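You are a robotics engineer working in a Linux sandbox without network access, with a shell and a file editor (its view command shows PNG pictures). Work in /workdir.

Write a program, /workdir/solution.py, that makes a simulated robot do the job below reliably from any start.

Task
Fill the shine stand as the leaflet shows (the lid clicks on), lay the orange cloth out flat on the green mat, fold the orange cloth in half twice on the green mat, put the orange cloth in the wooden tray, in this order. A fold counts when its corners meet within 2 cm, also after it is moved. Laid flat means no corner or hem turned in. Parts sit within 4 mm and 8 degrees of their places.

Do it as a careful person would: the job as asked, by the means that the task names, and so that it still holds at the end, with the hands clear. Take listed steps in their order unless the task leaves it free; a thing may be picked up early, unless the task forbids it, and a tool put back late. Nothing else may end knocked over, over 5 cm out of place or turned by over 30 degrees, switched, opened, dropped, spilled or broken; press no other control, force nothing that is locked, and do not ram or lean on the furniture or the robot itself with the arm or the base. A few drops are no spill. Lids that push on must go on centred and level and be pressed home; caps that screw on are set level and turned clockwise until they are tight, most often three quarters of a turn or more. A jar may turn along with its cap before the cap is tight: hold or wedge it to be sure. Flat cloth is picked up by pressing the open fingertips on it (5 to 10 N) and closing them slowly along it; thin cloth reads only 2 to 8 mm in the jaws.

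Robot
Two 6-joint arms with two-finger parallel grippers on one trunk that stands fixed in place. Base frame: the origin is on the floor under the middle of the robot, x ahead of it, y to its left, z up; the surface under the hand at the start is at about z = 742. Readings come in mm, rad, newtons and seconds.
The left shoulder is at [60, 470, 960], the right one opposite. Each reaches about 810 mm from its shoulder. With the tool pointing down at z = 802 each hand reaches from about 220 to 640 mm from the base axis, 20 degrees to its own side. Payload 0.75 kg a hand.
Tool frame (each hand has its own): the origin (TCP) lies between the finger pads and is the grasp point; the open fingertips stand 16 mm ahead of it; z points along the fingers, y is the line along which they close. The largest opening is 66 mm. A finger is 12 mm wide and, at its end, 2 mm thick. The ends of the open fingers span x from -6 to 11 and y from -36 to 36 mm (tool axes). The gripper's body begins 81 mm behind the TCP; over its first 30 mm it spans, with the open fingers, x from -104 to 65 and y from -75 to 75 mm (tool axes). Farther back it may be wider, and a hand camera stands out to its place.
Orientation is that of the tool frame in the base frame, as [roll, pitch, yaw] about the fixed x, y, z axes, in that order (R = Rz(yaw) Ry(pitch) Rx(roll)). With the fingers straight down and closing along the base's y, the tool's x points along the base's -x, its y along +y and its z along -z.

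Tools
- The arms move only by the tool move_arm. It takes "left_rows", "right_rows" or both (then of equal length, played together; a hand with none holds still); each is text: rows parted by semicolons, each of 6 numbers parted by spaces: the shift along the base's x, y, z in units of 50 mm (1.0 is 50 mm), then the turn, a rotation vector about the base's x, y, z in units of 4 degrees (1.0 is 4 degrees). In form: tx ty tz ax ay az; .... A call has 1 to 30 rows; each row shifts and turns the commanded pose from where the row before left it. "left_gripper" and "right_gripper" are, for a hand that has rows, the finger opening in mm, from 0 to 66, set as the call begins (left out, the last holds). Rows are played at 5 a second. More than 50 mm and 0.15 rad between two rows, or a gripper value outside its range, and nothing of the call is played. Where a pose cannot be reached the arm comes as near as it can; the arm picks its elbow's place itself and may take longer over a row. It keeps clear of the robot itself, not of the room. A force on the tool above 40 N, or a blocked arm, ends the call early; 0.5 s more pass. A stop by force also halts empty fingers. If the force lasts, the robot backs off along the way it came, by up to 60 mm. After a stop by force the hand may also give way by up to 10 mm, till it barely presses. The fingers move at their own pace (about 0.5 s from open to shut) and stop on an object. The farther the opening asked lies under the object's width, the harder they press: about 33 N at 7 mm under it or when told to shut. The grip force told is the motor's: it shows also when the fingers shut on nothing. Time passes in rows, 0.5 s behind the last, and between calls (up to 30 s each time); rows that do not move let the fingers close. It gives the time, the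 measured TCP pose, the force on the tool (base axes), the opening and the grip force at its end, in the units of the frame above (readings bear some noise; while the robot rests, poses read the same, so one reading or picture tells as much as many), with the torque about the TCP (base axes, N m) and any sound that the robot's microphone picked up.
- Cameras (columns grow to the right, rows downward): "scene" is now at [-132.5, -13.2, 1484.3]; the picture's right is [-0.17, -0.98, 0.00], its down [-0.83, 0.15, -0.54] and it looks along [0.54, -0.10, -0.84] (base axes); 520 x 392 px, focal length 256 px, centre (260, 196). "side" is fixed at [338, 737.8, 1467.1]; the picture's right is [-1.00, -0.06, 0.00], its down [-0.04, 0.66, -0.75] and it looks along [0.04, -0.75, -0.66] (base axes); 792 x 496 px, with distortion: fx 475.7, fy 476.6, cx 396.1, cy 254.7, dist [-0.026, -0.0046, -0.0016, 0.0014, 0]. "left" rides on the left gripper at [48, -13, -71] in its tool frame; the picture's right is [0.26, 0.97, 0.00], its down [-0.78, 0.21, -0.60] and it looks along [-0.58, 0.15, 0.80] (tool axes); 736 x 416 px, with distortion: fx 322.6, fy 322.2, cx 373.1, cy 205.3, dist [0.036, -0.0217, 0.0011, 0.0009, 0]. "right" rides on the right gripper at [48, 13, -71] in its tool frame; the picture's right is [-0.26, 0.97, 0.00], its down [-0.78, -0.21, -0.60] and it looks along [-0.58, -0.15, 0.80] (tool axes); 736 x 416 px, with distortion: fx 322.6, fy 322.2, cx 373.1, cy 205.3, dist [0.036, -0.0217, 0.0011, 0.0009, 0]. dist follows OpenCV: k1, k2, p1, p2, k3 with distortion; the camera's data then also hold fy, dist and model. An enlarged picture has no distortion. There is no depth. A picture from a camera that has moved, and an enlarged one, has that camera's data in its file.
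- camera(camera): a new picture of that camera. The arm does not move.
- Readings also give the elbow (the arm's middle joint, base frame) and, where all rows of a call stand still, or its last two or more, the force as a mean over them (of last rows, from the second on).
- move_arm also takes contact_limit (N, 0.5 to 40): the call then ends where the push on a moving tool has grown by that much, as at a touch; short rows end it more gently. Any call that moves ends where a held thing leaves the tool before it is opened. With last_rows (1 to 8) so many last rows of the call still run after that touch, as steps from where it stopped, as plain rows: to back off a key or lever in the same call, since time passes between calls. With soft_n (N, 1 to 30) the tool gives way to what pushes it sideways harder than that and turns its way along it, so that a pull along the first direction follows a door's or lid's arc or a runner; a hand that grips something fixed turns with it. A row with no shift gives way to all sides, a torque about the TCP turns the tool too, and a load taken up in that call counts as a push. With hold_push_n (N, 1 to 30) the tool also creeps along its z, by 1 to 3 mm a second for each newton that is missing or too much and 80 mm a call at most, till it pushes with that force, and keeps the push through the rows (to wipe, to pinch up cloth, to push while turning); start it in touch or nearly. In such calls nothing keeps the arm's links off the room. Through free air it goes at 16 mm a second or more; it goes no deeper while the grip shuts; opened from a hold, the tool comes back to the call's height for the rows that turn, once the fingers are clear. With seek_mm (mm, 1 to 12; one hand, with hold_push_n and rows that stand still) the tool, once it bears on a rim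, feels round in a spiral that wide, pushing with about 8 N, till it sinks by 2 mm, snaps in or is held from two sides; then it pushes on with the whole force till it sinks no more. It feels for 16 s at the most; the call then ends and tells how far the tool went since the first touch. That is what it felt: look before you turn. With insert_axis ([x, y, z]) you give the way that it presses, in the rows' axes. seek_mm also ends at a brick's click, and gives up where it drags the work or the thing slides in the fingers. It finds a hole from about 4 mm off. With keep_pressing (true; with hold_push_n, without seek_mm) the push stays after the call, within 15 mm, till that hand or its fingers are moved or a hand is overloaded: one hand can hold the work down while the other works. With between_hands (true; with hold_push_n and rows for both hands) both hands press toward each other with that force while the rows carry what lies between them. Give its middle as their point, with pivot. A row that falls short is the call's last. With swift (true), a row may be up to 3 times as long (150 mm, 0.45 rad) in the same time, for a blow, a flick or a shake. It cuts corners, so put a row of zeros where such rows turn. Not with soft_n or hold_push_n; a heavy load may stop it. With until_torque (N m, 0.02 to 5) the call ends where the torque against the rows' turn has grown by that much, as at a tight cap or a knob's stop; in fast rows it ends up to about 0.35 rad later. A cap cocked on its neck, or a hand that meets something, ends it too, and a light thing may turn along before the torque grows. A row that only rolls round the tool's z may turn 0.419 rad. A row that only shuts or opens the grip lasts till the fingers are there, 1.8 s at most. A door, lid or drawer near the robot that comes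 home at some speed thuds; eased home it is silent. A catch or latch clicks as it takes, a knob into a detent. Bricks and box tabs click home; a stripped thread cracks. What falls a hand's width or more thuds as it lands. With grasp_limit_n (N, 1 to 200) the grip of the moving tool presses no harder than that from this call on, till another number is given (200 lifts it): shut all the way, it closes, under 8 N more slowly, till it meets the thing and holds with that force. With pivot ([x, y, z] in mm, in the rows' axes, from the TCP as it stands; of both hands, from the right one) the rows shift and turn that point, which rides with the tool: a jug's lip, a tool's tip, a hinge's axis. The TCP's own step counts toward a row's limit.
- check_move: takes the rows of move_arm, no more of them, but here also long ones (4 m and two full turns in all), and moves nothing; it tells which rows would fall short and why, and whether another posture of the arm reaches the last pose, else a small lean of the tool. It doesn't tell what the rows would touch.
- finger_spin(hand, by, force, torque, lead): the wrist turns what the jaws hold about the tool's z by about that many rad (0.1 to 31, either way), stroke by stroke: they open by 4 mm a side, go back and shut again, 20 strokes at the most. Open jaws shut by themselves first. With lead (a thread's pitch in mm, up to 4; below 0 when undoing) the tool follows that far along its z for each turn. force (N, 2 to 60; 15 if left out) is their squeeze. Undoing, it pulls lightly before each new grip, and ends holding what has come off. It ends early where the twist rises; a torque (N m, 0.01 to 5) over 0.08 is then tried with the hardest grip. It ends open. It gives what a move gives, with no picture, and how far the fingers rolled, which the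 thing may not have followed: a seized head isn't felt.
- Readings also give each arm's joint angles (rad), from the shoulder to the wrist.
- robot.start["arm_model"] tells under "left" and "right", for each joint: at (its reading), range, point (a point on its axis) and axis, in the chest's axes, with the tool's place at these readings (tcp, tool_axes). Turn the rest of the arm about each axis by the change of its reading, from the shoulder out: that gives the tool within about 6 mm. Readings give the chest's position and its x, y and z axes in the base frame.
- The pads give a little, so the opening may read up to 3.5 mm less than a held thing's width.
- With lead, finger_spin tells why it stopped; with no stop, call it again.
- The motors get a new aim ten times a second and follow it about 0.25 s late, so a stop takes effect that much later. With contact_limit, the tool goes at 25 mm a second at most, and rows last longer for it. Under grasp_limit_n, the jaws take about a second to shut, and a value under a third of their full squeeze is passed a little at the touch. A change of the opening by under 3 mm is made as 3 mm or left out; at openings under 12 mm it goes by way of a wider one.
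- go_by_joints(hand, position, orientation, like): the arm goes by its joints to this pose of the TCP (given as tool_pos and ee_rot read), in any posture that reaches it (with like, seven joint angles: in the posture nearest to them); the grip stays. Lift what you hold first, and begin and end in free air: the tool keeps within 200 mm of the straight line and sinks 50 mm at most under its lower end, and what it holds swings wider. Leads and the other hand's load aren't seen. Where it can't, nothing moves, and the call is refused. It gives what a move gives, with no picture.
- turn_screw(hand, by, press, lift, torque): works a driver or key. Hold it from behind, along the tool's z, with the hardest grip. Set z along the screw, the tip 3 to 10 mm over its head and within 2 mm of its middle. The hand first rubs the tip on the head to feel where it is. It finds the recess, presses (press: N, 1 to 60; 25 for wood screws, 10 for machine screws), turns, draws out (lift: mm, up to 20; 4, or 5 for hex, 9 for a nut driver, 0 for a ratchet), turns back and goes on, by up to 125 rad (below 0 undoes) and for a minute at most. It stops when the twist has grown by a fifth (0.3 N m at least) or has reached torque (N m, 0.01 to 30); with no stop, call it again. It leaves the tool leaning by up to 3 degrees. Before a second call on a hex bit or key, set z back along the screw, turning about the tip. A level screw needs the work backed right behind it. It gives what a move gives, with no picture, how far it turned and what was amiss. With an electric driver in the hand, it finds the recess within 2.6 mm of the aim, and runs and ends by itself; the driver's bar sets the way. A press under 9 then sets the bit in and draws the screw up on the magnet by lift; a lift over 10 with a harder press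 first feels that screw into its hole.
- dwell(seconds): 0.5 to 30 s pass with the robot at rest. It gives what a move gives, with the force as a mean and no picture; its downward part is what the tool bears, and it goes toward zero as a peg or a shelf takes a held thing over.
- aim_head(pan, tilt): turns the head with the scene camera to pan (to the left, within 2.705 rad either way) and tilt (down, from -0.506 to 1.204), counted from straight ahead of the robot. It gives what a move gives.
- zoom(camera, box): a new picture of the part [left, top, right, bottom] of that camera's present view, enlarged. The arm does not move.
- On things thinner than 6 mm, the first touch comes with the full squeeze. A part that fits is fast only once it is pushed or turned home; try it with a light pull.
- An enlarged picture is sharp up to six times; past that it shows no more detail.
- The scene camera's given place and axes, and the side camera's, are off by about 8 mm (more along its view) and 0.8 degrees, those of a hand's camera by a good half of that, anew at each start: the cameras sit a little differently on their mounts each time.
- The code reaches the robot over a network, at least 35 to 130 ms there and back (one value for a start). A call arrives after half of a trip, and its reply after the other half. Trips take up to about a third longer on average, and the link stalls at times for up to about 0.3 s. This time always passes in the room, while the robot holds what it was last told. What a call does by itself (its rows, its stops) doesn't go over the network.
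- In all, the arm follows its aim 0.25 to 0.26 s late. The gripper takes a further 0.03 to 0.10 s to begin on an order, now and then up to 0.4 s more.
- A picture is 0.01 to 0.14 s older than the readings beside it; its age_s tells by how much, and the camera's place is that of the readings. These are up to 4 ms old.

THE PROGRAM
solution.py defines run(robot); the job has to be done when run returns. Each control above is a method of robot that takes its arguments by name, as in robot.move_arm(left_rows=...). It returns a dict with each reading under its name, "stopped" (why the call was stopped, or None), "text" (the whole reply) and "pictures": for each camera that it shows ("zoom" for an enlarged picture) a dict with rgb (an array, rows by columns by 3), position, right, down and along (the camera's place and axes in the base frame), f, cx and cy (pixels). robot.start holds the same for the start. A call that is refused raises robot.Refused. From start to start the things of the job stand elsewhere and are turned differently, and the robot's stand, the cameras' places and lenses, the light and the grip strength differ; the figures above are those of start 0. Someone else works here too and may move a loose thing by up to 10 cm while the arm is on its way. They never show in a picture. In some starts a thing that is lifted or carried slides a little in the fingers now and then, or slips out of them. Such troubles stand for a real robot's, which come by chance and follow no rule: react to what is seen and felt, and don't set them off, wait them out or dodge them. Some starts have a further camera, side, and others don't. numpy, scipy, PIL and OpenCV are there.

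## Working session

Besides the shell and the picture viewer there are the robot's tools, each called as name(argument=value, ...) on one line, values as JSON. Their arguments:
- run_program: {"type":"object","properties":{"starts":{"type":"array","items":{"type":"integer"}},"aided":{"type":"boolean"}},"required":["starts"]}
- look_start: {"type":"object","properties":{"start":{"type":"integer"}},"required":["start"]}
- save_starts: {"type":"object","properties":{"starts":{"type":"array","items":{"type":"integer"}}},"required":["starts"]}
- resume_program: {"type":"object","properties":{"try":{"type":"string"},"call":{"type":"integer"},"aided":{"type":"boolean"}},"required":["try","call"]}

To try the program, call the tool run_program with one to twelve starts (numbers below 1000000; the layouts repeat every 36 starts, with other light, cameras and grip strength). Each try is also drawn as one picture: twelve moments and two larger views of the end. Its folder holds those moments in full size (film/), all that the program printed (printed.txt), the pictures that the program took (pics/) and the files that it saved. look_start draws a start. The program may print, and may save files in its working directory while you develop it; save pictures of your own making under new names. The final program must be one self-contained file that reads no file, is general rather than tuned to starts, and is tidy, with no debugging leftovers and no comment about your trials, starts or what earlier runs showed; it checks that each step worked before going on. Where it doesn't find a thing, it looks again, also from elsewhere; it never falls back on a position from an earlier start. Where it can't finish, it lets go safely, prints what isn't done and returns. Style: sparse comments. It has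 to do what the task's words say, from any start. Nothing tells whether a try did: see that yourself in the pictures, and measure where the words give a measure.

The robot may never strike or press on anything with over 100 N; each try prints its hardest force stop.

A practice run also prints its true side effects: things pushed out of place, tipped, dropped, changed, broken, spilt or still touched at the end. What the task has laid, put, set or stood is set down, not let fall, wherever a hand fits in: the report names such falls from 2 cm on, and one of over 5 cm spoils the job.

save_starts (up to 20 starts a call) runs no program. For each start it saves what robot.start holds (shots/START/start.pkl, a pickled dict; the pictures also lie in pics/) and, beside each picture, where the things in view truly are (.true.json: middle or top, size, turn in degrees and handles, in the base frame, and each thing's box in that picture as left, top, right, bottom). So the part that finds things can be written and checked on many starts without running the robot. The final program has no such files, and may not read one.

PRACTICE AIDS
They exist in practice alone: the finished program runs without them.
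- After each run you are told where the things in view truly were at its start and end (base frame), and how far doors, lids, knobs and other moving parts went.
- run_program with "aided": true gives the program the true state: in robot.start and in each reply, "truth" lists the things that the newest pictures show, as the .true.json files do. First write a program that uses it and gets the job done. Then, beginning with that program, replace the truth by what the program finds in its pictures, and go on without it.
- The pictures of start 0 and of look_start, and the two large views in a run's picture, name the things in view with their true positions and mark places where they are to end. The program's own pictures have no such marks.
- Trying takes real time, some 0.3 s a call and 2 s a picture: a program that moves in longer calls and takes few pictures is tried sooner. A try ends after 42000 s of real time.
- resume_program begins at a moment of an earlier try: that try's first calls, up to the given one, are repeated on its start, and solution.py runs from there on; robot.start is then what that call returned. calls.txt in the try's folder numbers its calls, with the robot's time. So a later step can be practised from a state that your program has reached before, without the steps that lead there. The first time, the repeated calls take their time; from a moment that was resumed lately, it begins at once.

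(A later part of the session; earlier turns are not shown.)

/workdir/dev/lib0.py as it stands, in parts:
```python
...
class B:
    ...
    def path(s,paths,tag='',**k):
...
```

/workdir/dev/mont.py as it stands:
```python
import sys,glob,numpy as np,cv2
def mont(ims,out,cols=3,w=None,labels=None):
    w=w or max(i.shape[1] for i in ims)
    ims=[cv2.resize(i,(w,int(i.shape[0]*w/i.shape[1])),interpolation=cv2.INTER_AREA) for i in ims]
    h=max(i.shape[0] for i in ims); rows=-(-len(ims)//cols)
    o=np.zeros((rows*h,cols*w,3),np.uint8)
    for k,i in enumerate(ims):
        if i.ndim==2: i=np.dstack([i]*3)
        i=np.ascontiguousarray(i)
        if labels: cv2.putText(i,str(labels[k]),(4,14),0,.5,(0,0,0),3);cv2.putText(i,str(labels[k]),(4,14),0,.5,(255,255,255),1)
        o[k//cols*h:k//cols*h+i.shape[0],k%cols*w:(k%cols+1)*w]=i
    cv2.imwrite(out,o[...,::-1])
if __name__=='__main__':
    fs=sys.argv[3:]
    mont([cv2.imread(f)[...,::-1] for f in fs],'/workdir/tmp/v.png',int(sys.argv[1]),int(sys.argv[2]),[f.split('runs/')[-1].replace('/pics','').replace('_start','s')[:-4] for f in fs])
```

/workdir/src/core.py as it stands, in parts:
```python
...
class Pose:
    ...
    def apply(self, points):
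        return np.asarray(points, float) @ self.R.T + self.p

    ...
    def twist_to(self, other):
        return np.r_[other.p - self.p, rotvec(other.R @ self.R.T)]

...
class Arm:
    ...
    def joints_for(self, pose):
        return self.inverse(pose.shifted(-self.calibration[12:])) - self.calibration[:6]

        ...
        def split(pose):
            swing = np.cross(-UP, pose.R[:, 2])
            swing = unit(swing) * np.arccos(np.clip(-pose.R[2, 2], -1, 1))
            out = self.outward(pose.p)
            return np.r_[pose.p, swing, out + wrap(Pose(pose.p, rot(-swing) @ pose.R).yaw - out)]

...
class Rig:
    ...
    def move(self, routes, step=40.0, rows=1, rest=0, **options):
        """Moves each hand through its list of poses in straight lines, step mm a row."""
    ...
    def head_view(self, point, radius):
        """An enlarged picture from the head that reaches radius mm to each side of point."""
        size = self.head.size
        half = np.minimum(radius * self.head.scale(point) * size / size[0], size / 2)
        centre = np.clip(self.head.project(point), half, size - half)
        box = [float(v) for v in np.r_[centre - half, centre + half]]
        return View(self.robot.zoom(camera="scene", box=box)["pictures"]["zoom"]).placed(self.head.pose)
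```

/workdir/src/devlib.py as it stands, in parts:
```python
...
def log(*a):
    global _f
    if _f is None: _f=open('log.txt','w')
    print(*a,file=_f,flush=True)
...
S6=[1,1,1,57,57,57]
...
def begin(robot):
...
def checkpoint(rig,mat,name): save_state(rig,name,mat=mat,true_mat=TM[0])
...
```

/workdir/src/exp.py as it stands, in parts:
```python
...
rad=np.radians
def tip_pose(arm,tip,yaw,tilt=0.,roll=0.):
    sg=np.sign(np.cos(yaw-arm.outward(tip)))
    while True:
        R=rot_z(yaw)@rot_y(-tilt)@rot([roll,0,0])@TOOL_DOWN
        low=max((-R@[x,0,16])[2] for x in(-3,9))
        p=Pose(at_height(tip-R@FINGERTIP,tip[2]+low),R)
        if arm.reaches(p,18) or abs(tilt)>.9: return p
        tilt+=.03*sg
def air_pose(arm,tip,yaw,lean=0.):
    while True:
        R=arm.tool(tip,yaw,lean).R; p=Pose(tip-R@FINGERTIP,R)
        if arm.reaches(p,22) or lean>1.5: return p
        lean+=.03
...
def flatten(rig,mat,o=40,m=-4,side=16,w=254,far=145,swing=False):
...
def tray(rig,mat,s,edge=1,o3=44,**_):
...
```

run_program(starts=[0,1,2,3,6,14], aided=true)

```text
start 0: the program ran to its end; ended at 97 s after 61 calls; force stops 0; side effects: none; picture: runs/012_start0/film.png
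truly, at the start (base frame, mm): small wax tin middle [300.0, 303.0, 754.0], turned -103.0 degrees; white lotion bottle middle [324.0, 372.0, 775.0], turned -62.0 degrees; red shine brush middle [318.0, 179.0, 755.0], turned 57.0 degrees; dauber middle [405.0, 330.0, 797.0], turned -90.0 degrees; blue tin lid middle [480.0, 353.0, 745.0], turned -23.0 degrees; orange cloth middle [514.0, -100.0, 753.0], its own corners [[633.0, -42.0, 745.0], [636.0, -200.0, 743.0], [414.0, -211.0, 743.0], [396.0, 55.0, 743.0]], 52% lying open; green mat top [495.0, -100.0, 742.0], turned -90.0 degrees; wooden tray top [465.0, -450.0, 745.0], turned -90.0 degrees; steel shank middle [355.0, 450.0, 762.0], turned 0.0 degrees
truly, at the end (base frame, mm): small wax tin middle [300.0, 303.0, 754.0], turned -103.0 degrees; white lotion bottle middle [324.0, 372.0, 775.0], turned -62.0 degrees; red shine brush middle [318.0, 179.0, 755.0], turned 57.0 degrees; dauber middle [405.0, 330.0, 797.0], turned -90.0 degrees; blue tin lid middle [480.0, 353.0, 745.0], turned -23.0 degrees; orange cloth middle [461.0, -454.0, 759.0], its own corners [[565.0, -515.0, 746.0], [525.0, -467.0, 746.0], [517.0, -484.0, 746.0], [496.0, -534.0, 746.0]], 24% lying open; green mat top [495.0, -100.0, 742.0], turned -90.0 degrees; wooden tray top [465.0, -450.0, 745.0], turned -90.0 degrees; steel shank middle [355.0, 450.0, 762.0], turned 0.0 degrees; pale heel lift middle [355.0, 541.0, 763.0], turned -90.0 degrees; dark heel lift middle [355.0, 636.0, 763.0], turned -90.0 degrees; cork filler middle [460.0, 450.0, 762.0], turned 0.0 degrees; dark heel lift middle [460.0, 541.0, 763.0], turned -90.0 degrees; wooden tray middle [465.0, -450.0, 753.0], turned -90.0 degrees; pale heel lift middle [460.0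, 636.0, 763.0], turned -90.0 degrees; steel toe plate middle [566.0, 538.0, 761.0], turned -90.0 degrees

start 1: the program ran to its end; ended at 89 s after 59 calls; force stops 0; side effects: none; picture: runs/012_start1/film.png
truly, at the start (base frame, mm): small wax tin middle [241.0, 160.0, 754.0], turned 138.0 degrees; white lotion bottle middle [260.0, 334.0, 775.0], turned 57.0 degrees; red shine brush middle [347.0, 161.0, 756.0], turned 128.0 degrees; dauber middle [355.0, 330.0, 797.0], turned -90.0 degrees; blue tin lid middle [252.0, 263.0, 745.0], turned 96.0 degrees; orange cloth middle [457.0, -59.0, 753.0], its own corners [[545.0, 43.0, 744.0], [607.0, -102.0, 743.0], [417.0, -199.0, 743.0], [280.0, 29.0, 743.0]], 52% lying open; green mat top [445.0, -100.0, 742.0], turned -90.0 degrees; wooden tray top [415.0, -450.0, 745.0], turned -90.0 degrees; cork filler middle [410.0, 450.0, 762.0], turned 0.0 degrees; steel shank middle [305.0, 450.0, 762.0], turned 0.0 degrees; dark heel lift middle [410.0, 541.0, 763.0], turned -90.0 degrees; steel toe plate middle [516.0, 538.0, 761.0], turned -90.0 degrees; pale heel lift middle [305.0, 541.0, 763.0], turned -90.0 degrees; pale heel lift middle [410.0, 636.0, 763.0], turned -90.0 degrees; ribbed top piece middle [515.0, 636.0, 763.0], turned -90.0 degrees; dark heel lift middle [305.0, 636.0, 763.0], turned -90.0 degrees
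truly, at the end (base frame, mm): small wax tin middle [241.0, 160.0, 754.0], turned 138.0 degrees; white lotion bottle middle [260.0, 334.0, 775.0], turned 57.0 degrees; red shine brush middle [347.0, 161.0, 756.0], turned 128.0 degrees; dauber middle [355.0, 330.0, 797.0], turned -90.0 degrees; blue tin lid middle [252.0, 263.0, 745.0], turned 96.0 degrees; orange cloth middle [425.0, -329.0, 758.0], its own corners [[472.0, -131.0, 743.0], [524.0, -312.0, 743.0], [456.0, -515.0, 757.0], [464.0, -403.0, 771.0]], 39% lying open; green mat top [445.0, -100.0, 742.0], turned -90.0 degrees; wooden tray top [415.0, -450.0, 745.0], turned -90.0 degrees; steel shank middle [305.0, 450.0, 762.0], turned 0.0 degrees; pale heel lift middle [305.0, 541.0, 763.0], turned -90.0 degrees; cork filler middle [410.0, 450.0, 762.0], turned 0.0 degrees; dark heel lift middle [410.0, 541.0, 763.0], turned -90.0 degrees; wooden tray middle [415.0, -450.0, 753.0], turned -90.0 degrees; dark heel lift middle [305.0, 636.0, 763.0], turned -90.0 degrees; pale heel lift middle [410.0, 636.0, 763.0], turned -90.0 degrees; steel toe plate middle [516.0, 538.0, 761.0], turned -90.0 degrees

start 2: the program ran to its end; ended at 110 s after 64 calls; force stops 0; side effects: none; picture: runs/012_start2/film.png
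truly, at the start (base frame, mm): small wax tin middle [346.0, 220.0, 754.0], turned -91.0 degrees; white lotion bottle middle [277.0, 337.0, 775.0], turned 16.0 degrees; red shine brush middle [412.0, 205.0, 755.0], turned -93.0 degrees; dauber middle [405.0, 330.0, 797.0], turned -90.0 degrees; blue tin lid middle [487.0, 374.0, 745.0], turned 3.0 degrees; orange cloth middle [465.0, -57.0, 753.0], its own corners [[538.0, 55.0, 744.0], [622.0, -76.0, 743.0], [438.0, -206.0, 743.0], [276.0, 5.0, 743.0]], 52% lying open; green mat top [495.0, -100.0, 742.0], turned -90.0 degrees; wooden tray top [465.0, -450.0, 745.0], turned -90.0 degrees; steel shank middle [355.0, 450.0, 762.0], turned 0.0 degrees; cork filler middle [460.0, 450.0, 762.0], turned 0.0 degrees
truly, at the end (base frame, mm): small wax tin middle [346.0, 220.0, 754.0], turned -91.0 degrees; white lotion bottle middle [277.0, 337.0, 775.0], turned 16.0 degrees; red shine brush middle [412.0, 205.0, 755.0], turned -93.0 degrees; dauber middle [405.0, 330.0, 797.0], turned -90.0 degrees; blue tin lid middle [487.0, 374.0, 745.0], turned 3.0 degrees; orange cloth middle [457.0, -447.0, 757.0], its own corners [[510.0, -542.0, 746.0], [496.0, -483.0, 746.0], [505.0, -500.0, 747.0], [443.0, -535.0, 765.0]], 21% lying open; green mat top [495.0, -100.0, 742.0], turned -90.0 degrees; wooden tray top [465.0, -450.0, 745.0], turned -90.0 degrees; steel shank middle [355.0, 450.0, 762.0], turned 0.0 degrees; pale heel lift middle [355.0, 541.0, 763.0], turned -90.0 degrees; dark heel lift middle [355.0, 636.0, 763.0], turned -90.0 degrees; cork filler middle [460.0, 450.0, 762.0], turned 0.0 degrees; dark heel lift middle [460.0, 541.0, 763.0], turned -90.0 degrees; wooden tray middle [465.0, -450.0, 753.0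], turned -90.0 degrees; pale heel lift middle [460.0, 636.0, 763.0], turned -90.0 degrees; steel toe plate middle [566.0, 538.0, 761.0], turned -90.0 degrees

start 3: the program ran to its end; ended at 96 s after 58 calls; force stops 0; side effects: none; picture: runs/012_start3/film.png
truly, at the start (base frame, mm): small wax tin middle [305.0, 183.0, 754.0], turned 148.0 degrees; white lotion bottle middle [502.0, 366.0, 775.0], turned 154.0 degrees; red shine brush middle [406.0, 233.0, 755.0], turned -81.0 degrees; dauber middle [405.0, 330.0, 797.0], turned -90.0 degrees; blue tin lid middle [332.0, 305.0, 745.0], turned -2.0 degrees; orange cloth middle [461.0, -102.0, 753.0], its own corners [[550.0, -2.0, 744.0], [613.0, -147.0, 743.0], [410.0, -242.0, 743.0], [287.0, -8.0, 743.0]], 52% lying open; green mat top [495.0, -100.0, 742.0], turned -90.0 degrees; wooden tray top [465.0, -450.0, 745.0], turned -90.0 degrees; steel shank middle [355.0, 450.0, 762.0], turned 0.0 degrees; cork filler middle [460.0, 450.0, 762.0], turned 0.0 degrees; pale heel lift middle [355.0, 541.0, 763.0], turned -90.0 degrees; dark heel lift middle [460.0, 541.0, 763.0], turned -90.0 degrees
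truly, at the end (base frame, mm): small wax tin middle [305.0, 183.0, 754.0], turned 148.0 degrees; white lotion bottle middle [502.0, 366.0, 775.0], turned 154.0 degrees; red shine brush middle [406.0, 233.0, 755.0], turned -81.0 degrees; dauber middle [405.0, 330.0, 797.0], turned -90.0 degrees; blue tin lid middle [332.0, 305.0, 745.0], turned -2.0 degrees; orange cloth middle [456.0, -445.0, 759.0], its own corners [[544.0, -516.0, 746.0], [524.0, -463.0, 746.0], [524.0, -485.0, 746.0], [497.0, -508.0, 746.0]], 24% lying open; green mat top [495.0, -100.0, 742.0], turned -90.0 degrees; wooden tray top [465.0, -450.0, 745.0], turned -90.0 degrees; steel shank middle [355.0, 450.0, 762.0], turned 0.0 degrees; pale heel lift middle [355.0, 541.0, 763.0], turned -90.0 degrees; cork filler middle [460.0, 450.0, 762.0], turned 0.0 degrees; dark heel lift middle [355.0, 636.0, 763.0], turned -90.0 degrees; dark heel lift middle [460.0, 541.0, 763.0], turned -90.0 degrees; wooden tray middle [465.0, -450.0, 753.0], turned -90.0 degrees; pale heel lift middle [460.0, 636.0, 763.0], turned -90.0 degrees; steel toe plate middle [566.0, 538.0, 761.0], turned -90.0 degrees

start 6: the program ran to its end; ended at 106 s after 65 calls; force stops 0; side effects: none; picture: runs/012_start6/film.png
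truly, at the start (base frame, mm): small wax tin middle [318.0, 138.0, 756.0], turned -92.0 degrees; white lotion bottle middle [314.0, 367.0, 775.0], turned -25.0 degrees; red shine brush middle [323.0, 255.0, 755.0], turned 140.0 degrees; dauber middle [405.0, 330.0, 797.0], turned -90.0 degrees; blue tin lid middle [543.0, 363.0, 745.0], turned -177.0 degrees; orange cloth middle [486.0, -140.0, 753.0], its own corners [[595.0, -63.0, 744.0], [622.0, -219.0, 743.0], [403.0, -266.0, 743.0], [335.0, -11.0, 743.0]], 52% lying open; green mat top [495.0, -100.0, 742.0], turned -90.0 degrees; wooden tray top [465.0, -450.0, 745.0], turned -90.0 degrees; steel shank middle [355.0, 450.0, 762.0], turned 0.0 degrees; cork filler middle [460.0, 450.0, 762.0], turned 0.0 degrees
truly, at the end (base frame, mm): small wax tin middle [318.0, 138.0, 756.0], turned -92.0 degrees; white lotion bottle middle [314.0, 367.0, 775.0], turned -25.0 degrees; red shine brush middle [323.0, 255.0, 755.0], turned 140.0 degrees; dauber middle [405.0, 330.0, 797.0], turned -90.0 degrees; blue tin lid middle [543.0, 363.0, 745.0], turned -177.0 degrees; orange cloth middle [454.0, -451.0, 758.0], its own corners [[561.0, -492.0, 746.0], [524.0, -495.0, 746.0], [515.0, -525.0, 747.0], [497.0, -532.0, 746.0]], 23% lying open; green mat top [495.0, -100.0, 742.0], turned -90.0 degrees; wooden tray top [465.0, -450.0, 745.0], turned -90.0 degrees; steel shank middle [355.0, 450.0, 762.0], turned 0.0 degrees; pale heel lift middle [355.0, 541.0, 763.0], turned -90.0 degrees; dark heel lift middle [355.0, 636.0, 763.0], turned -90.0 degrees; cork filler middle [460.0, 450.0, 762.0], turned 0.0 degrees; dark heel lift middle [460.0, 541.0, 763.0], turned -90.0 degrees; wooden tray middle [465.0,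 -450.0, 753.0], turned -90.0 degrees; pale heel lift middle [460.0, 636.0, 763.0], turned -90.0 degrees; steel toe plate middle [566.0, 538.0, 761.0], turned -90.0 degrees

start 14: the program ran to its end; ended at 104 s after 65 calls; force stops 0; side effects: none; picture: runs/012_start14/film.png
truly, at the start (base frame, mm): small wax tin middle [255.0, 252.0, 754.0], turned 127.0 degrees; white lotion bottle middle [319.0, 380.0, 775.0], turned 158.0 degrees; red shine brush middle [340.0, 201.0, 755.0], turned -108.0 degrees; dauber middle [355.0, 330.0, 797.0], turned -90.0 degrees; blue tin lid middle [245.0, 359.0, 745.0], turned -142.0 degrees; orange cloth middle [498.0, -142.0, 753.0], its own corners [[602.0, -55.0, 744.0], [644.0, -208.0, 743.0], [432.0, -278.0, 743.0], [331.0, -29.0, 743.0]], 53% lying open; green mat top [445.0, -100.0, 742.0], turned -90.0 degrees; wooden tray top [415.0, -450.0, 745.0], turned -90.0 degrees; cork filler middle [410.0, 450.0, 762.0], turned 0.0 degrees; steel shank middle [305.0, 450.0, 762.0], turned 0.0 degrees; dark heel lift middle [410.0, 541.0, 763.0], turned -90.0 degrees; pale heel lift middle [305.0, 541.0, 763.0], turned -90.0 degrees; steel toe plate middle [516.0, 538.0, 761.0], turned -90.0 degrees
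truly, at the end (base frame, mm): small wax tin middle [255.0, 252.0, 754.0], turned 127.0 degrees; white lotion bottle middle [319.0, 380.0, 775.0], turned 158.0 degrees; red shine brush middle [340.0, 201.0, 755.0], turned -108.0 degrees; dauber middle [355.0, 330.0, 797.0], turned -90.0 degrees; blue tin lid middle [245.0, 359.0, 745.0], turned -142.0 degrees; orange cloth middle [405.0, -357.0, 753.0], its own corners [[582.0, -228.0, 745.0], [421.0, -389.0, 746.0], [307.0, -363.0, 758.0], [278.0, -199.0, 743.0]], 72% lying open; green mat top [445.0, -100.0, 742.0], turned -90.0 degrees; wooden tray top [415.0, -450.0, 745.0], turned -90.0 degrees; steel shank middle [305.0, 450.0, 762.0], turned 0.0 degrees; pale heel lift middle [305.0, 541.0, 763.0], turned -90.0 degrees; wooden tray middle [415.0, -450.0, 753.0], turned -90.0 degrees; cork filler middle [410.0, 450.0, 762.0], turned 0.0 degrees; dark heel lift middle [410.0, 541.0, 763.0], turned -90.0 degrees; dark heel lift middle [305.0, 636.0, 763.0], turned -90.0 degrees; pale heel lift middle [410.0, 636.0, 763.0], turned -90.0 degrees; steel toe plate middle [516.0, 538.0, 761.0], turned -90.0 degrees
```

```bash
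cd /workdir; for d in runs/012_*; do echo $d; grep -v "^start\|^\[\[" $d/log.txt | sed "s/'F', \[[^]]*\], //g; s/sides.*//" | cut -c1-200; done; python3 dev/mont.py 6 266 $(for d in runs/012_*; do ls $d/pics/*zoom.png | tail -11 | sed -n '1p;5p;6p;8p;9p;11p'; done)
```

```text
runs/012_start0
closed 1.2s 11 ('l', [2.9, 1.3, -0.0], 'o', 2.3) ('r', [0.5, -1.6, 0.1], 'o', 2.3)
lift 12 ('l', [2.9, 0.5, 3.1], 'o', 2.3) ('r', [3.4, -0.3, 0.3], 'o', 2.3)
flat 20 TRUE [[166, 119, 2], [151, -170, 1], [-190, -178, 1], [-184, 116, 1]] 0.99 754.0 
state flat at call 20
closed 1.2s 24 ('l', [1.3, 1.2, -0.2], 'o', 2.3) ('r', [-0.4, -0.9, -0.3], 'o', 2.3)
mid 25 ('l', [-1.4, -0.0, -2.3], 'o', 2.3) ('r', [2.2, -1.6, -1.1], 'o', 2.3)
mid 26 TRUE [[55, 114, 2], [39, -174, 1], [-208, -176, 149], [-204, 112, 148]] 0.75 905.0 
short 28 TRUE [[55, 114, 2], [37, -173, 1], [-78, -174, 34], [-72, 114, 34]] 0.59 790.0 
over 29 ('l', [-1.9, -0.0, -1.0], 'o', 2.3) ('r', [-0.7, 1.0, -0.8], 'o', 2.3)
over 30 TRUE [[83, 105, 2], [37, -177, 1], [3, -168, 10], [20, 111, 7]] 0.51 769.0 
fold1 35 TRUE [[74, 112, 2], [37, -178, 1], [23, -170, 18], [26, 116, 19]] 0.51 761.0 
state fold1 at call 35
closed 1.1s 41 ('r', [1.1, -1.4, 0.4], 'o', 2.3)
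mid 42 ('r', [1.3, -0.2, 5.0], 'o', 2.3)
over 44 ('r', [1.7, 4.9, 3.8], 'o', 2.3)
over 45 TRUE [[39, -132, 14], [41, -169, 1], [35, -163, 12], [1, -146, 30]] 0.25 794.0 
fold2 49 TRUE [[38, -145, 24], [41, -169, 1], [35, -162, 12], [-24, -194, 4]] 0.26 790.0 
state fold2 at call 49
closed 1.2s 54 ('r', [1.5, -2.5, 1.2], 'o', 3.1)
mid 55 ('r', [-1.3, -2.5, -5.0], 'o', 3.1)
tray 61 TRUE [[70, -415, 4], [30, -367, 4], [22, -384, 4], [1, -434, 4]] 0.24 785.0 
runs/012_start1
closed 1.2s 10 ('l', [2.1, 0.9, 0.4], 'o', 2.5) ('r', [0.3, 1.9, 0.2], 'o', 2.5)
lift 11 ('l', [1.9, -0.5, 1.2], 'o', 2.5) ('r', [-1.5, 1.1, -1.3], 'o', 2.5)
flat 19 TRUE [[138, 133, 3], [157, -157, 1], [-187, -192, 1], [-170, 100, 1]] 0.96 758.0 
state flat at call 19
closed 1.4s 23 ('l', [-0.8, -2.1, 2.1], 'o', 7.6) ('r', [0.8, 0.8, 0.3], 'o', 2.5)
mid 24 ('l', [1.6, 0.5, -0.6], 'o', 3.6) ('r', [1.0, -0.0, 0.1], 'o', 2.2)
mid 25 TRUE [[42, 119, 3], [44, -170, 1], [-202, -191, 150], [-187, 84, 150]] 0.7 905.0 
short 27 TRUE [[43, 120, 3], [42, -170, 1], [-72, -182, 34], [-60, 94, 32]] 0.54 788.0 
over 28 ('l', [-3.0, -1.4, -0.9], 'o', 3.6) ('r', [-1.5, 0.5, -1.4], 'o', 2.2)
over 29 TRUE [[85, 120, 2], [44, -170, 1], [17, -167, 11], [18, 101, 12]] 0.5 765.0 
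fold1 34 TRUE [[85, 120, 2], [44, -170, 1], [14, -171, 15], [23, 101, 8]] 0.51 760.0 
state fold1 at call 34
closed 1.1s 40 ('r', [1.6, -0.1, 0.8], 'o', 1.4)
mid 41 ('r', [1.4, -0.6, -1.5], 'o', 1.4)
over 43 ('r', [-0.0, 0.7, 1.3], 'o', 1.4)
over 44 TRUE [[121, 39, 1], [45, -160, 1], [30, -162, 16], [-71, -138, 21]] 0.35 776.0 
fold2 48 TRUE [[121, 39, 1], [45, -160, 1], [30, -162, 16], [-74, -136, 20]] 0.35 775.0 
state fold2 at call 48
closed 1.7s 52 ('r', [-1.2, 1.2, -0.6], 'o', 1.8)
mid 53 ('r', [2.0, 0.8, 0.1], 'o', 1.8)
tray 59 TRUE [[27, -31, 1], [79, -212, 1], [11, -415, 15], [19, -303, 29]] 0.39 796.0 
runs/012_start14
closed 1.2s 10 ('l', [1.5, 0.3, -0.7], 'o', 2.3) ('r', [-0.8, 1.0, -1.1], 'o', 2.1)
lift 11 ('l', [0.2, 0.8, -1.6], 'o', 2.1) ('r', [0.5, 1.6, -0.1], 'o', 2.1)
flat 19 TRUE [[144, 64, 2], [93, -223, 1], [-238, -175, -1], [-188, 111, 2]] 0.97 757.0 
state flat at call 19
closed 5.8s 25 ('l', [0.5, 1.1, -1.0], 'o', 6.5) ('r', [-3.3, -6.1, 27.0], 'o', 0.0)
STOPPED 26 stopped in row 3 (left hand): the held thing left the tool; the commanded pose is now the measured one
mid 26 ('l', [0.0, 0.0, 0.0], 'o', 0.0) ('r', [0.0, 0.0, 0.0], 'o', 0.0)
mid 27 TRUE [[144, 64, 3], [93, -223, 1], [-238, -175, -1], [-198, 114, 1]] 0.98 755.0 
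short 29 TRUE [[144, 64, 3], [93, -223, 1], [-238, -175, -1], [-198, 114, 1]] 0.98 755.0 
over 30 ('l', [-87.4, 6.6, 22.9], 'o', 0.0) ('r', [-79.4, 11.3, 7.5], 'o', 0.0)
over 31 TRUE [[144, 64, 3], [93, -223, 1], [-238, -175, -1], [-198, 114, 1]] 0.98 755.0 
STOPPED 32 stopped in row 2 (left hand): the arm was blocked; the commanded pose is now the measured one
fold1 37 TRUE [[144, 64, 3], [93, -223, 1], [-238, -175, -1], [-198, 114, 1]] 0.98 755.0 
state fold1 at call 37
closed 1.2s 43 ('r', [1.3, -2.3, -1.5], 'o', 0.0)
mid 44 ('r', [5.9, -1.2, 5.4], 'o', 0.0)
over 46 ('r', [-1.8, -2.1, -1.2], 'o', 0.0)
over 47 TRUE [[144, 74, 3], [96, -213, 1], [-235, -174, -1], [-203, 116, 1]] 0.98 755.0 
fold2 52 TRUE [[144, 74, 3], [96, -213, 1], [-235, -174, -1], [-203, 116, 1]] 0.98 755.0 
state fold2 at call 52
closed 1.4s 58 ('r', [-2.9, 0.0, -2.6], 'o', 2.1)
mid 59 ('r', [0.4, -0.0, 3.6], 'o', 2.1)
tray 65 TRUE [[137, -128, 3], [-24, -289, 4], [-138, -263, 16], [-167, -99, 1]] 0.72 780.0 
runs/012_start2
closed 1.1s 10 ('l', [1.6, 1.1, -0.3], 'o', 2.5) ('r', [-1.3, 0.9, 0.1], 'o', 2.4)
lift 11 ('l', [0.5, -0.2, -1.3], 'o', 2.4) ('r', [1.0, 1.8, 2.1], 'o', 2.4)
flat 19 TRUE [[162, 113, 2], [152, -174, 2], [-185, -185, 1], [-190, 99, 1]] 0.96 756.0 
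state flat at call 19
closed 5.7s 24 ('l', [3.1, 1.2, -0.3], 'o', 2.4) ('r', [-1.0, 0.6, 0.7], 'o', 7.0)
mid 25 ('l', [1.1, -1.1, -1.2], 'o', 2.4) ('r', [1.0, 0.3, 1.6], 'o', 2.4)
mid 26 TRUE [[55, 115, 2], [51, -173, 2], [-199, -182, 151], [-204, 97, 149]] 0.76 906.0 
short 28 TRUE [[55, 115, 3], [50, -173, 2], [-70, -178, 33], [-75, 104, 31]] 0.59 789.0 
over 29 ('l', [0.9, 0.5, 0.8], 'o', 2.4) ('r', [0.0, -0.9, -3.7], 'o', 2.4)
over 30 TRUE [[85, 110, 3], [52, -176, 2], [17, -171, 9], [23, 114, 9]] 0.51 770.0 
fold1 36 TRUE [[85, 110, 2], [52, -176, 2], [34, -173, 18], [34, 115, 19]] 0.52 761.0 
state fold1 at call 36
closed 5.8s 42 ('r', [-0.8, -7.8, 0.2], 'o', 6.5)
mid 43 ('r', [-5.9, -6.7, -4.7], 'o', 2.5)
over 45 ('r', [-7.0, -3.5, -1.1], 'o', 2.5)
over 46 TRUE [[42, -171, 15], [57, -169, 2], [48, -167, 13], [25, -166, 42]] 0.22 784.0 
fold2 51 TRUE [[17, -215, 10], [55, -172, 2], [49, -170, 11], [-21, -209, 23]] 0.24 778.0 
state fold2 at call 51
closed 1.2s 57 ('r', [-2.2, -2.7, 1.1], 'o', 5.0)
mid 58 ('r', [-2.2, -0.8, -3.4], 'o', 4.3)
tray 64 TRUE [[15, -442, 4], [1, -383, 4], [10, -400, 5], [-52, -435, 23]] 0.21 786.0 
runs/012_start3
closed 1.2s 10 ('l', [3.3, -0.1, -1.2], 'o', 2.4) ('r', [-0.8, 0.3, -0.5], 'o', 2.4)
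lift 11 ('l', [2.1, -0.7, 0.7], 'o', 2.4) ('r', [-0.6, 1.0, -0.3], 'o', 2.4)
flat 19 TRUE [[165, 110, 2], [137, -175, 2], [-185, -185, 1], [-184, 107, 1]] 0.94 763.0 
state flat at call 19
closed 1.3s 23 ('l', [0.1, -0.3, -0.9], 'o', 2.4) ('r', [-0.9, -0.2, -0.3], 'o', 2.4)
mid 24 ('l', [0.2, -0.1, -1.8], 'o', 2.4) ('r', [0.0, -1.0, 0.8], 'o', 2.4)
mid 25 TRUE [[58, 112, 2], [48, -175, 2], [-201, -183, 149], [-200, 103, 149]] 0.75 906.0 
short 27 TRUE [[58, 112, 2], [47, -175, 2], [-70, -178, 35], [-69, 106, 33]] 0.58 791.0 
over 28 ('l', [0.9, 0.7, 0.3], 'o', 2.4) ('r', [-0.8, 0.7, -0.8], 'o', 2.4)
over 29 TRUE [[70, 114, 2], [46, -176, 2], [13, -171, 30], [26, 108, 26]] 0.48 788.0 
fold1 34 TRUE [[70, 114, 2], [46, -176, 2], [16, -180, 5], [26, 115, 6]] 0.48 759.0 
state fold1 at call 34
closed 1.2s 39 ('r', [3.1, -4.7, 0.3], 'o', 5.7)
mid 40 ('r', [1.9, -0.6, -1.2], 'o', 5.1)
over 42 ('r', [0.2, 1.8, 0.6], 'o', 5.1)
over 43 TRUE [[43, -119, 19], [45, -166, 1], [30, -166, 7], [1, -139, 49]] 0.21 812.0 
fold2 47 TRUE [[48, -201, 1], [45, -166, 1], [29, -166, 4], [-13, -208, 4]] 0.25 780.0 
state fold2 at call 47
closed 1.6s 51 ('r', [0.6, -1.0, -0.7], 'o', 3.9)
mid 52 ('r', [0.5, 0.0, -1.2], 'o', 3.6)
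tray 58 TRUE [[49, -416, 4], [29, -363, 4], [29, -385, 4], [2, -408, 4]] 0.24 788.0 
runs/012_start6
closed 1.2s 11 ('l', [4.3, 1.5, 0.2], 'o', 2.4) ('r', [-0.6, 0.4, 0.3], 'o', 2.4)
lift 12 ('l', [2.8, 2.5, 0.2], 'o', 2.4) ('r', [0.2, 1.3, -0.0], 'o', 2.4)
flat 20 TRUE [[158, 118, 2], [154, -163, 2], [-188, -179, 1], [-188, 106, 1]] 0.95 758.0 
state flat at call 20
closed 1.2s 25 ('l', [3.4, 1.2, 0.2], 'o', 2.4) ('r', [-0.2, 0.3, -0.0], 'o', 2.4)
mid 26 ('l', [1.3, -0.1, -1.8], 'o', 2.4) ('r', [-0.4, -0.1, -0.1], 'o', 2.2)
mid 27 TRUE [[57, 114, 2], [47, -173, 2], [-203, -178, 150], [-202, 103, 147]] 0.75 905.0 
short 29 TRUE [[57, 114, 2], [47, -173, 2], [-71, -174, 34], [-73, 105, 34]] 0.59 791.0 
over 30 ('l', [-0.2, 0.2, -1.2], 'o', 2.2) ('r', [-2.0, 0.1, -1.3], 'o', 2.2)
over 31 TRUE [[72, 115, 2], [46, -174, 2], [18, -171, 18], [30, 111, 14]] 0.49 778.0 
fold1 37 TRUE [[72, 115, 2], [46, -174, 2], [42, -174, 17], [46, 114, 17]] 0.5 759.0 
state fold1 at call 37
closed 5.8s 43 ('r', [-2.2, -9.2, -0.7], 'o', 6.8)
mid 44 ('r', [-5.0, -4.3, -4.1], 'o', 3.8)
over 46 ('r', [-6.9, -3.6, -3.5], 'o', 3.8)
over 47 TRUE [[33, -101, 13], [43, -166, 2], [49, -168, 6], [30, -150, 47]] 0.24 789.0 
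fold2 52 TRUE [[50, -191, 1], [43, -166, 1], [49, -168, 2], [42, -196, 1]] 0.26 776.0 
state fold2 at call 52
closed 1.2s 58 ('r', [-3.4, -7.0, -0.1], 'o', 7.3)
mid 59 ('r', [-5.1, -3.3, -5.3], 'o', 3.5)
tray 65 TRUE [[66, -392, 4], [29, -395, 4], [20, -425, 5], [2, -432, 4]] 0.23 780.0 
```

View /workdir/tmp/v.png

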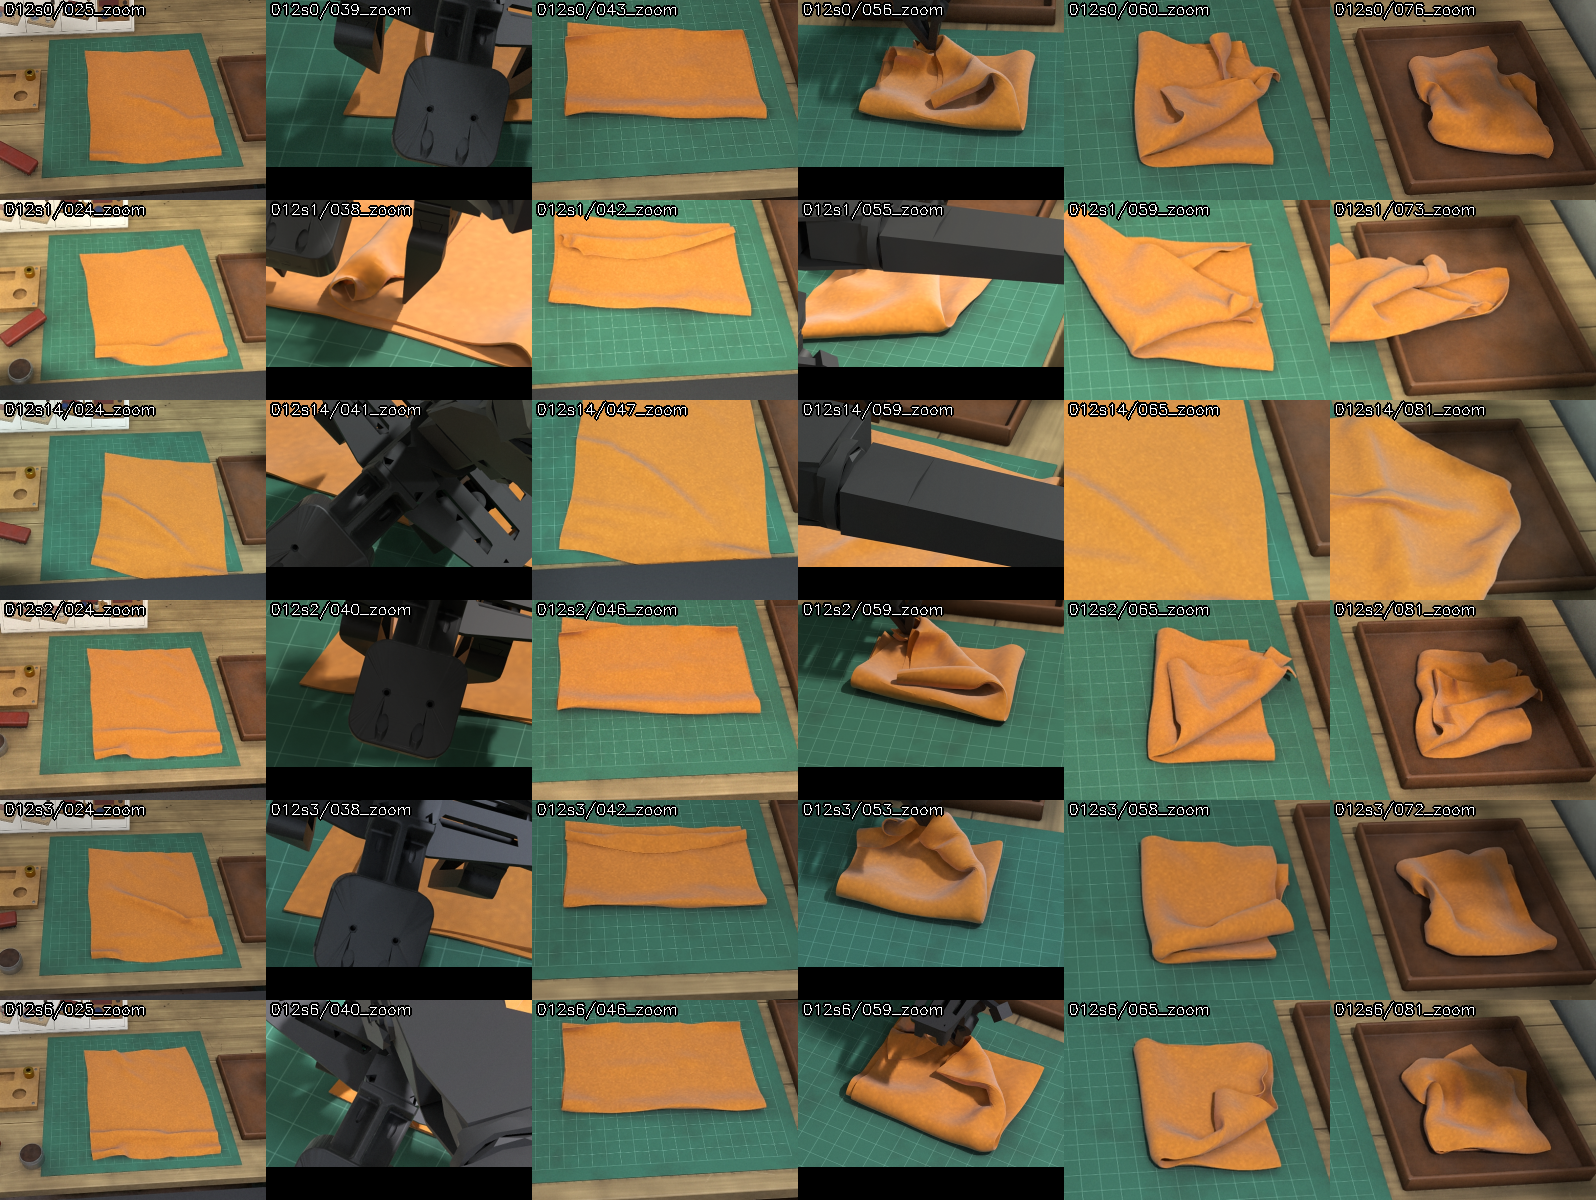

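```bash
cd /workdir
python3 dev/mont.py 3 520 runs/012_start0/pics/043_zoom.png runs/012_start2/pics/046_zoom.png runs/012_start6/pics/046_zoom.png runs/012_start0/pics/031_zoom.png runs/012_start0/pics/034_zoom.png runs/012_start14/film/03*.png; ls runs/012_start0/pics | grep png | tr '\n' ' '; ls runs/012_start14/film; sed -n 8,20p runs/012_start14/calls.txt | tr '\n' ';'; python3 -c "
import pickle;s=pickle.load(open('shots/0/start.pkl','rb'));print(s['arm_model']['left']['range'])"
```

```text
000_left.png 000_right.png 000_scene.png 000_side.png 006_side.png 007_zoom.png 025_zoom.png 032_zoom.png 035_zoom.png 037_zoom.png 039_zoom.png 043_zoom.png 053_zoom.png 056_zoom.png 060_zoom.png 069_zoom.png 076_zoom.png 00_0s.png
01_12s.png
02_20s.png
03_34s.png
04_39s.png
05_54s.png
06_60s.png
07_70s.png
08_78s.png
09_89s.png
10_95s.png
11_104s.png
8 11.9 s move_arm;9 13.0 s move_arm;10 14.2 s move_arm;11 15.4 s move_arm;12 20.2 s move_arm;13 24.9 s move_arm;14 26.1 s move_arm;15 26.9 s move_arm;16 28.4 s move_arm;17 30.2 s move_arm;18 33.5 s move_arm;19 33.6 s zoom;20 37.7 s move_arm;[[-3.05433, 3.05433], [-1.81514, 1.22173], [0.0, 0.0], [0.03491, 3.10669], [-3.05433, 3.05433], [-1.8326, 2.19911], [-3.05433, 3.05433]][ WARN:0@0.031] global loadsave.cpp:275 findDecoder imread_('runs/012_start0/pics/031_zoom.png'): can't open/read file: check file path/integrity
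Traceback (most recent call last):
  File "/workdir/dev/mont.py", line 15, in <module>
    mont([cv2.imread(f)[...,::-1] for f in fs],'/workdir/tmp/v.png',int(sys.argv[1]),int(sys.argv[2]),[f.split('runs/')[-1].replace('/pics','').replace('_start','s')[:-4] for f in fs])
          ~~~~~~~~~~~~~^^^^^^^^^^
TypeError: 'NoneType' object is not subscriptable
```

```bash
cd /workdir && python3 dev/mont.py 3 520 runs/012_start0/pics/043_zoom.png runs/012_start2/pics/046_zoom.png runs/012_start6/pics/046_zoom.png runs/012_start0/pics/035_zoom.png runs/012_start0/pics/037_zoom.png runs/012_start14/film/03*.png
```

```text
(no output)
```

View /workdir/tmp/v.png

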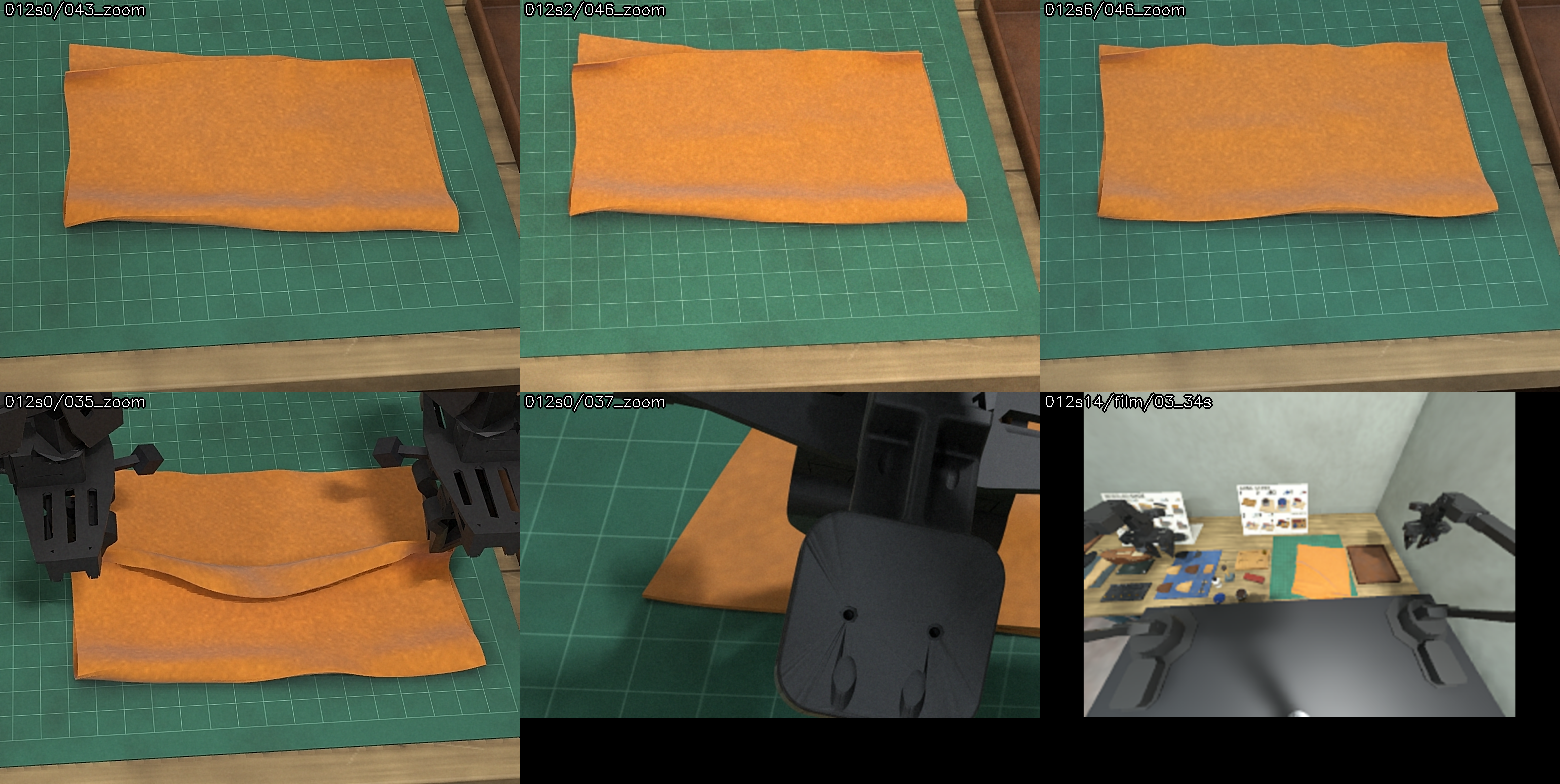

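```bash
cd /workdir && python3 -c "
import sys; sys.path.insert(0,'src')
from exp import *
rig,ex=pickle.load(open('runs/012_start14/flat.pkl','rb')); mat=ex['mat']; R=rig.right; print(mat.p,R.limits.T)
for x in(-159,-164,-188,-230):
    p=tip_pose(R,mat.apply([x,-35-127,1.5]),-rad(90)); print(p.p,p.R[:,2]*57,R.joints_for(p)*57.3)
"; python3 dev/mont.py 3 520 runs/012_start14/film/0[2-4]*.png
```

```text
[439.6 -96.2 742. ] [[-3.1 -1.8  0.  -3.1 -1.8 -3.1]
 [ 3.1  1.2  3.1  3.1  2.2  3.1]]
[ 279.7 -260.2  759.5] [  0.   0. -57.] [ 40.8  19.7 131.    3.5  29.3 135.1]
[ 274.7 -260.2  759.5] [  0.   0. -57.] [ 41.4  19.3 131.9   3.5  28.9 135.8]
[ 250.7 -260.   759.5] [  0.   0. -57.] [ 44.7  17.6 135.6   3.5  27.  139.1]
[ 208.7 -259.8  759.5] [  0.   0. -57.] [ 51.6  14.8 141.4   3.5  23.9 145.9]
```

```bash
cd /workdir && cat > solution.py <<'E'
import sys; sys.path.insert(0,'/workdir/src')
from exp import *
def run(robot):
    rig,mat=begin(robot)
    play=rig.play
    def spy(paths,**k):
        r=play(paths,**k); a=rig.right
        log(len(rig.robot.calls),round(rig.reply['t'],1),a.aim.p,a.aim.twist_to(a.pose)*S6,'q',a.joints*57.3,'F',a.force,'o',a.opening,[l for l in rig.reply['text'].split('\n') if not l.startswith(('left','right','chest','t:','head'))])
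        return r
    rig.play=spy
    s=flatten(rig,mat); checkpoint(rig,mat,'flat')
    R=rig.right
    for x in (-188,-215):
        rig.move({R:[air_pose(R,mat.apply([x,-162,60]),-rad(90)),air_pose(R,mat.apply([x,-162,15]),-rad(90))]}); rig.head_view(R.aim.p+UP*100,300)
E
```

```text
(no output)
```

run_program(starts=[14], aided=true)

```text
start 14: the program crashed; ended at 33 s after 19 calls; force stops 0; side effects: none; picture: runs/013_start14/film.png
truly, at the start (base frame, mm): small wax tin middle [255.0, 252.0, 754.0], turned 127.0 degrees; white lotion bottle middle [319.0, 380.0, 775.0], turned 158.0 degrees; red shine brush middle [340.0, 201.0, 755.0], turned -108.0 degrees; dauber middle [355.0, 330.0, 797.0], turned -90.0 degrees; blue tin lid middle [245.0, 359.0, 745.0], turned -142.0 degrees; orange cloth middle [498.0, -142.0, 753.0], its own corners [[602.0, -55.0, 744.0], [644.0, -208.0, 743.0], [432.0, -278.0, 743.0], [331.0, -29.0, 743.0]], 53% lying open; green mat top [445.0, -100.0, 742.0], turned -90.0 degrees; wooden tray top [415.0, -450.0, 745.0], turned -90.0 degrees; cork filler middle [410.0, 450.0, 762.0], turned 0.0 degrees; steel shank middle [305.0, 450.0, 762.0], turned 0.0 degrees; dark heel lift middle [410.0, 541.0, 763.0], turned -90.0 degrees; pale heel lift middle [305.0, 541.0, 763.0], turned -90.0 degrees; steel toe plate middle [516.0, 538.0, 761.0], turned -90.0 degrees
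truly, at the end (base frame, mm): small wax tin middle [255.0, 252.0, 754.0], turned 127.0 degrees; white lotion bottle middle [319.0, 380.0, 775.0], turned 158.0 degrees; red shine brush middle [340.0, 201.0, 755.0], turned -108.0 degrees; dauber middle [355.0, 330.0, 797.0], turned -90.0 degrees; blue tin lid middle [245.0, 359.0, 745.0], turned -142.0 degrees; orange cloth middle [421.0, -138.0, 744.0], its own corners [[599.0, 19.0, 744.0], [603.0, -265.0, 743.0], [259.0, -285.0, 743.0], [261.0, 6.0, 743.0]], 97% lying open; green mat top [445.0, -100.0, 742.0], turned -90.0 degrees; wooden tray top [415.0, -450.0, 745.0], turned -90.0 degrees; steel shank middle [305.0, 450.0, 762.0], turned 0.0 degrees; pale heel lift middle [305.0, 541.0, 763.0], turned -90.0 degrees; cork filler middle [410.0, 450.0, 762.0], turned 0.0 degrees; dark heel lift middle [410.0, 541.0, 763.0], turned -90.0 degrees; wooden tray middle [415.0, -450.0, 753.0], turned -90.0 degrees; dark heel lift middle [305.0, 636.0, 763.0], turned -90.0 degrees; pale heel lift middle [410.0, 636.0, 763.0], turned -90.0 degrees; steel toe plate middle [516.0, 538.0, 761.0], turned -90.0 degrees
Traceback (most recent call last):
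  File "solution.py", line 11, in run
    s=flatten(rig,mat); checkpoint(rig,mat,'flat')
                        ~~~~~~~~~~^^^^^^^^^^^^^^^^
  File "/workdir/src/devlib.py", line 59, in checkpoint
    def checkpoint(rig,mat,name): save_state(rig,name,mat=mat,true_mat=TM[0])
                                  ~~~~~~~~~~^^^^^^^^^^^^^^^^^^^^^^^^^^^^^^^^^
  File "/workdir/src/devlib.py", line 24, in save_state
    pickle.dump((rig,extra),open(name+'.pkl','wb')); rig.robot=r; log('state',name,'at call',len(r.calls))
    ~~~~~~~~~~~^^^^^^^^^^^^^^^^^^^^^^^^^^^^^^^^^^^^
AttributeError: Can't get local object 'run.<locals>.spy'
```

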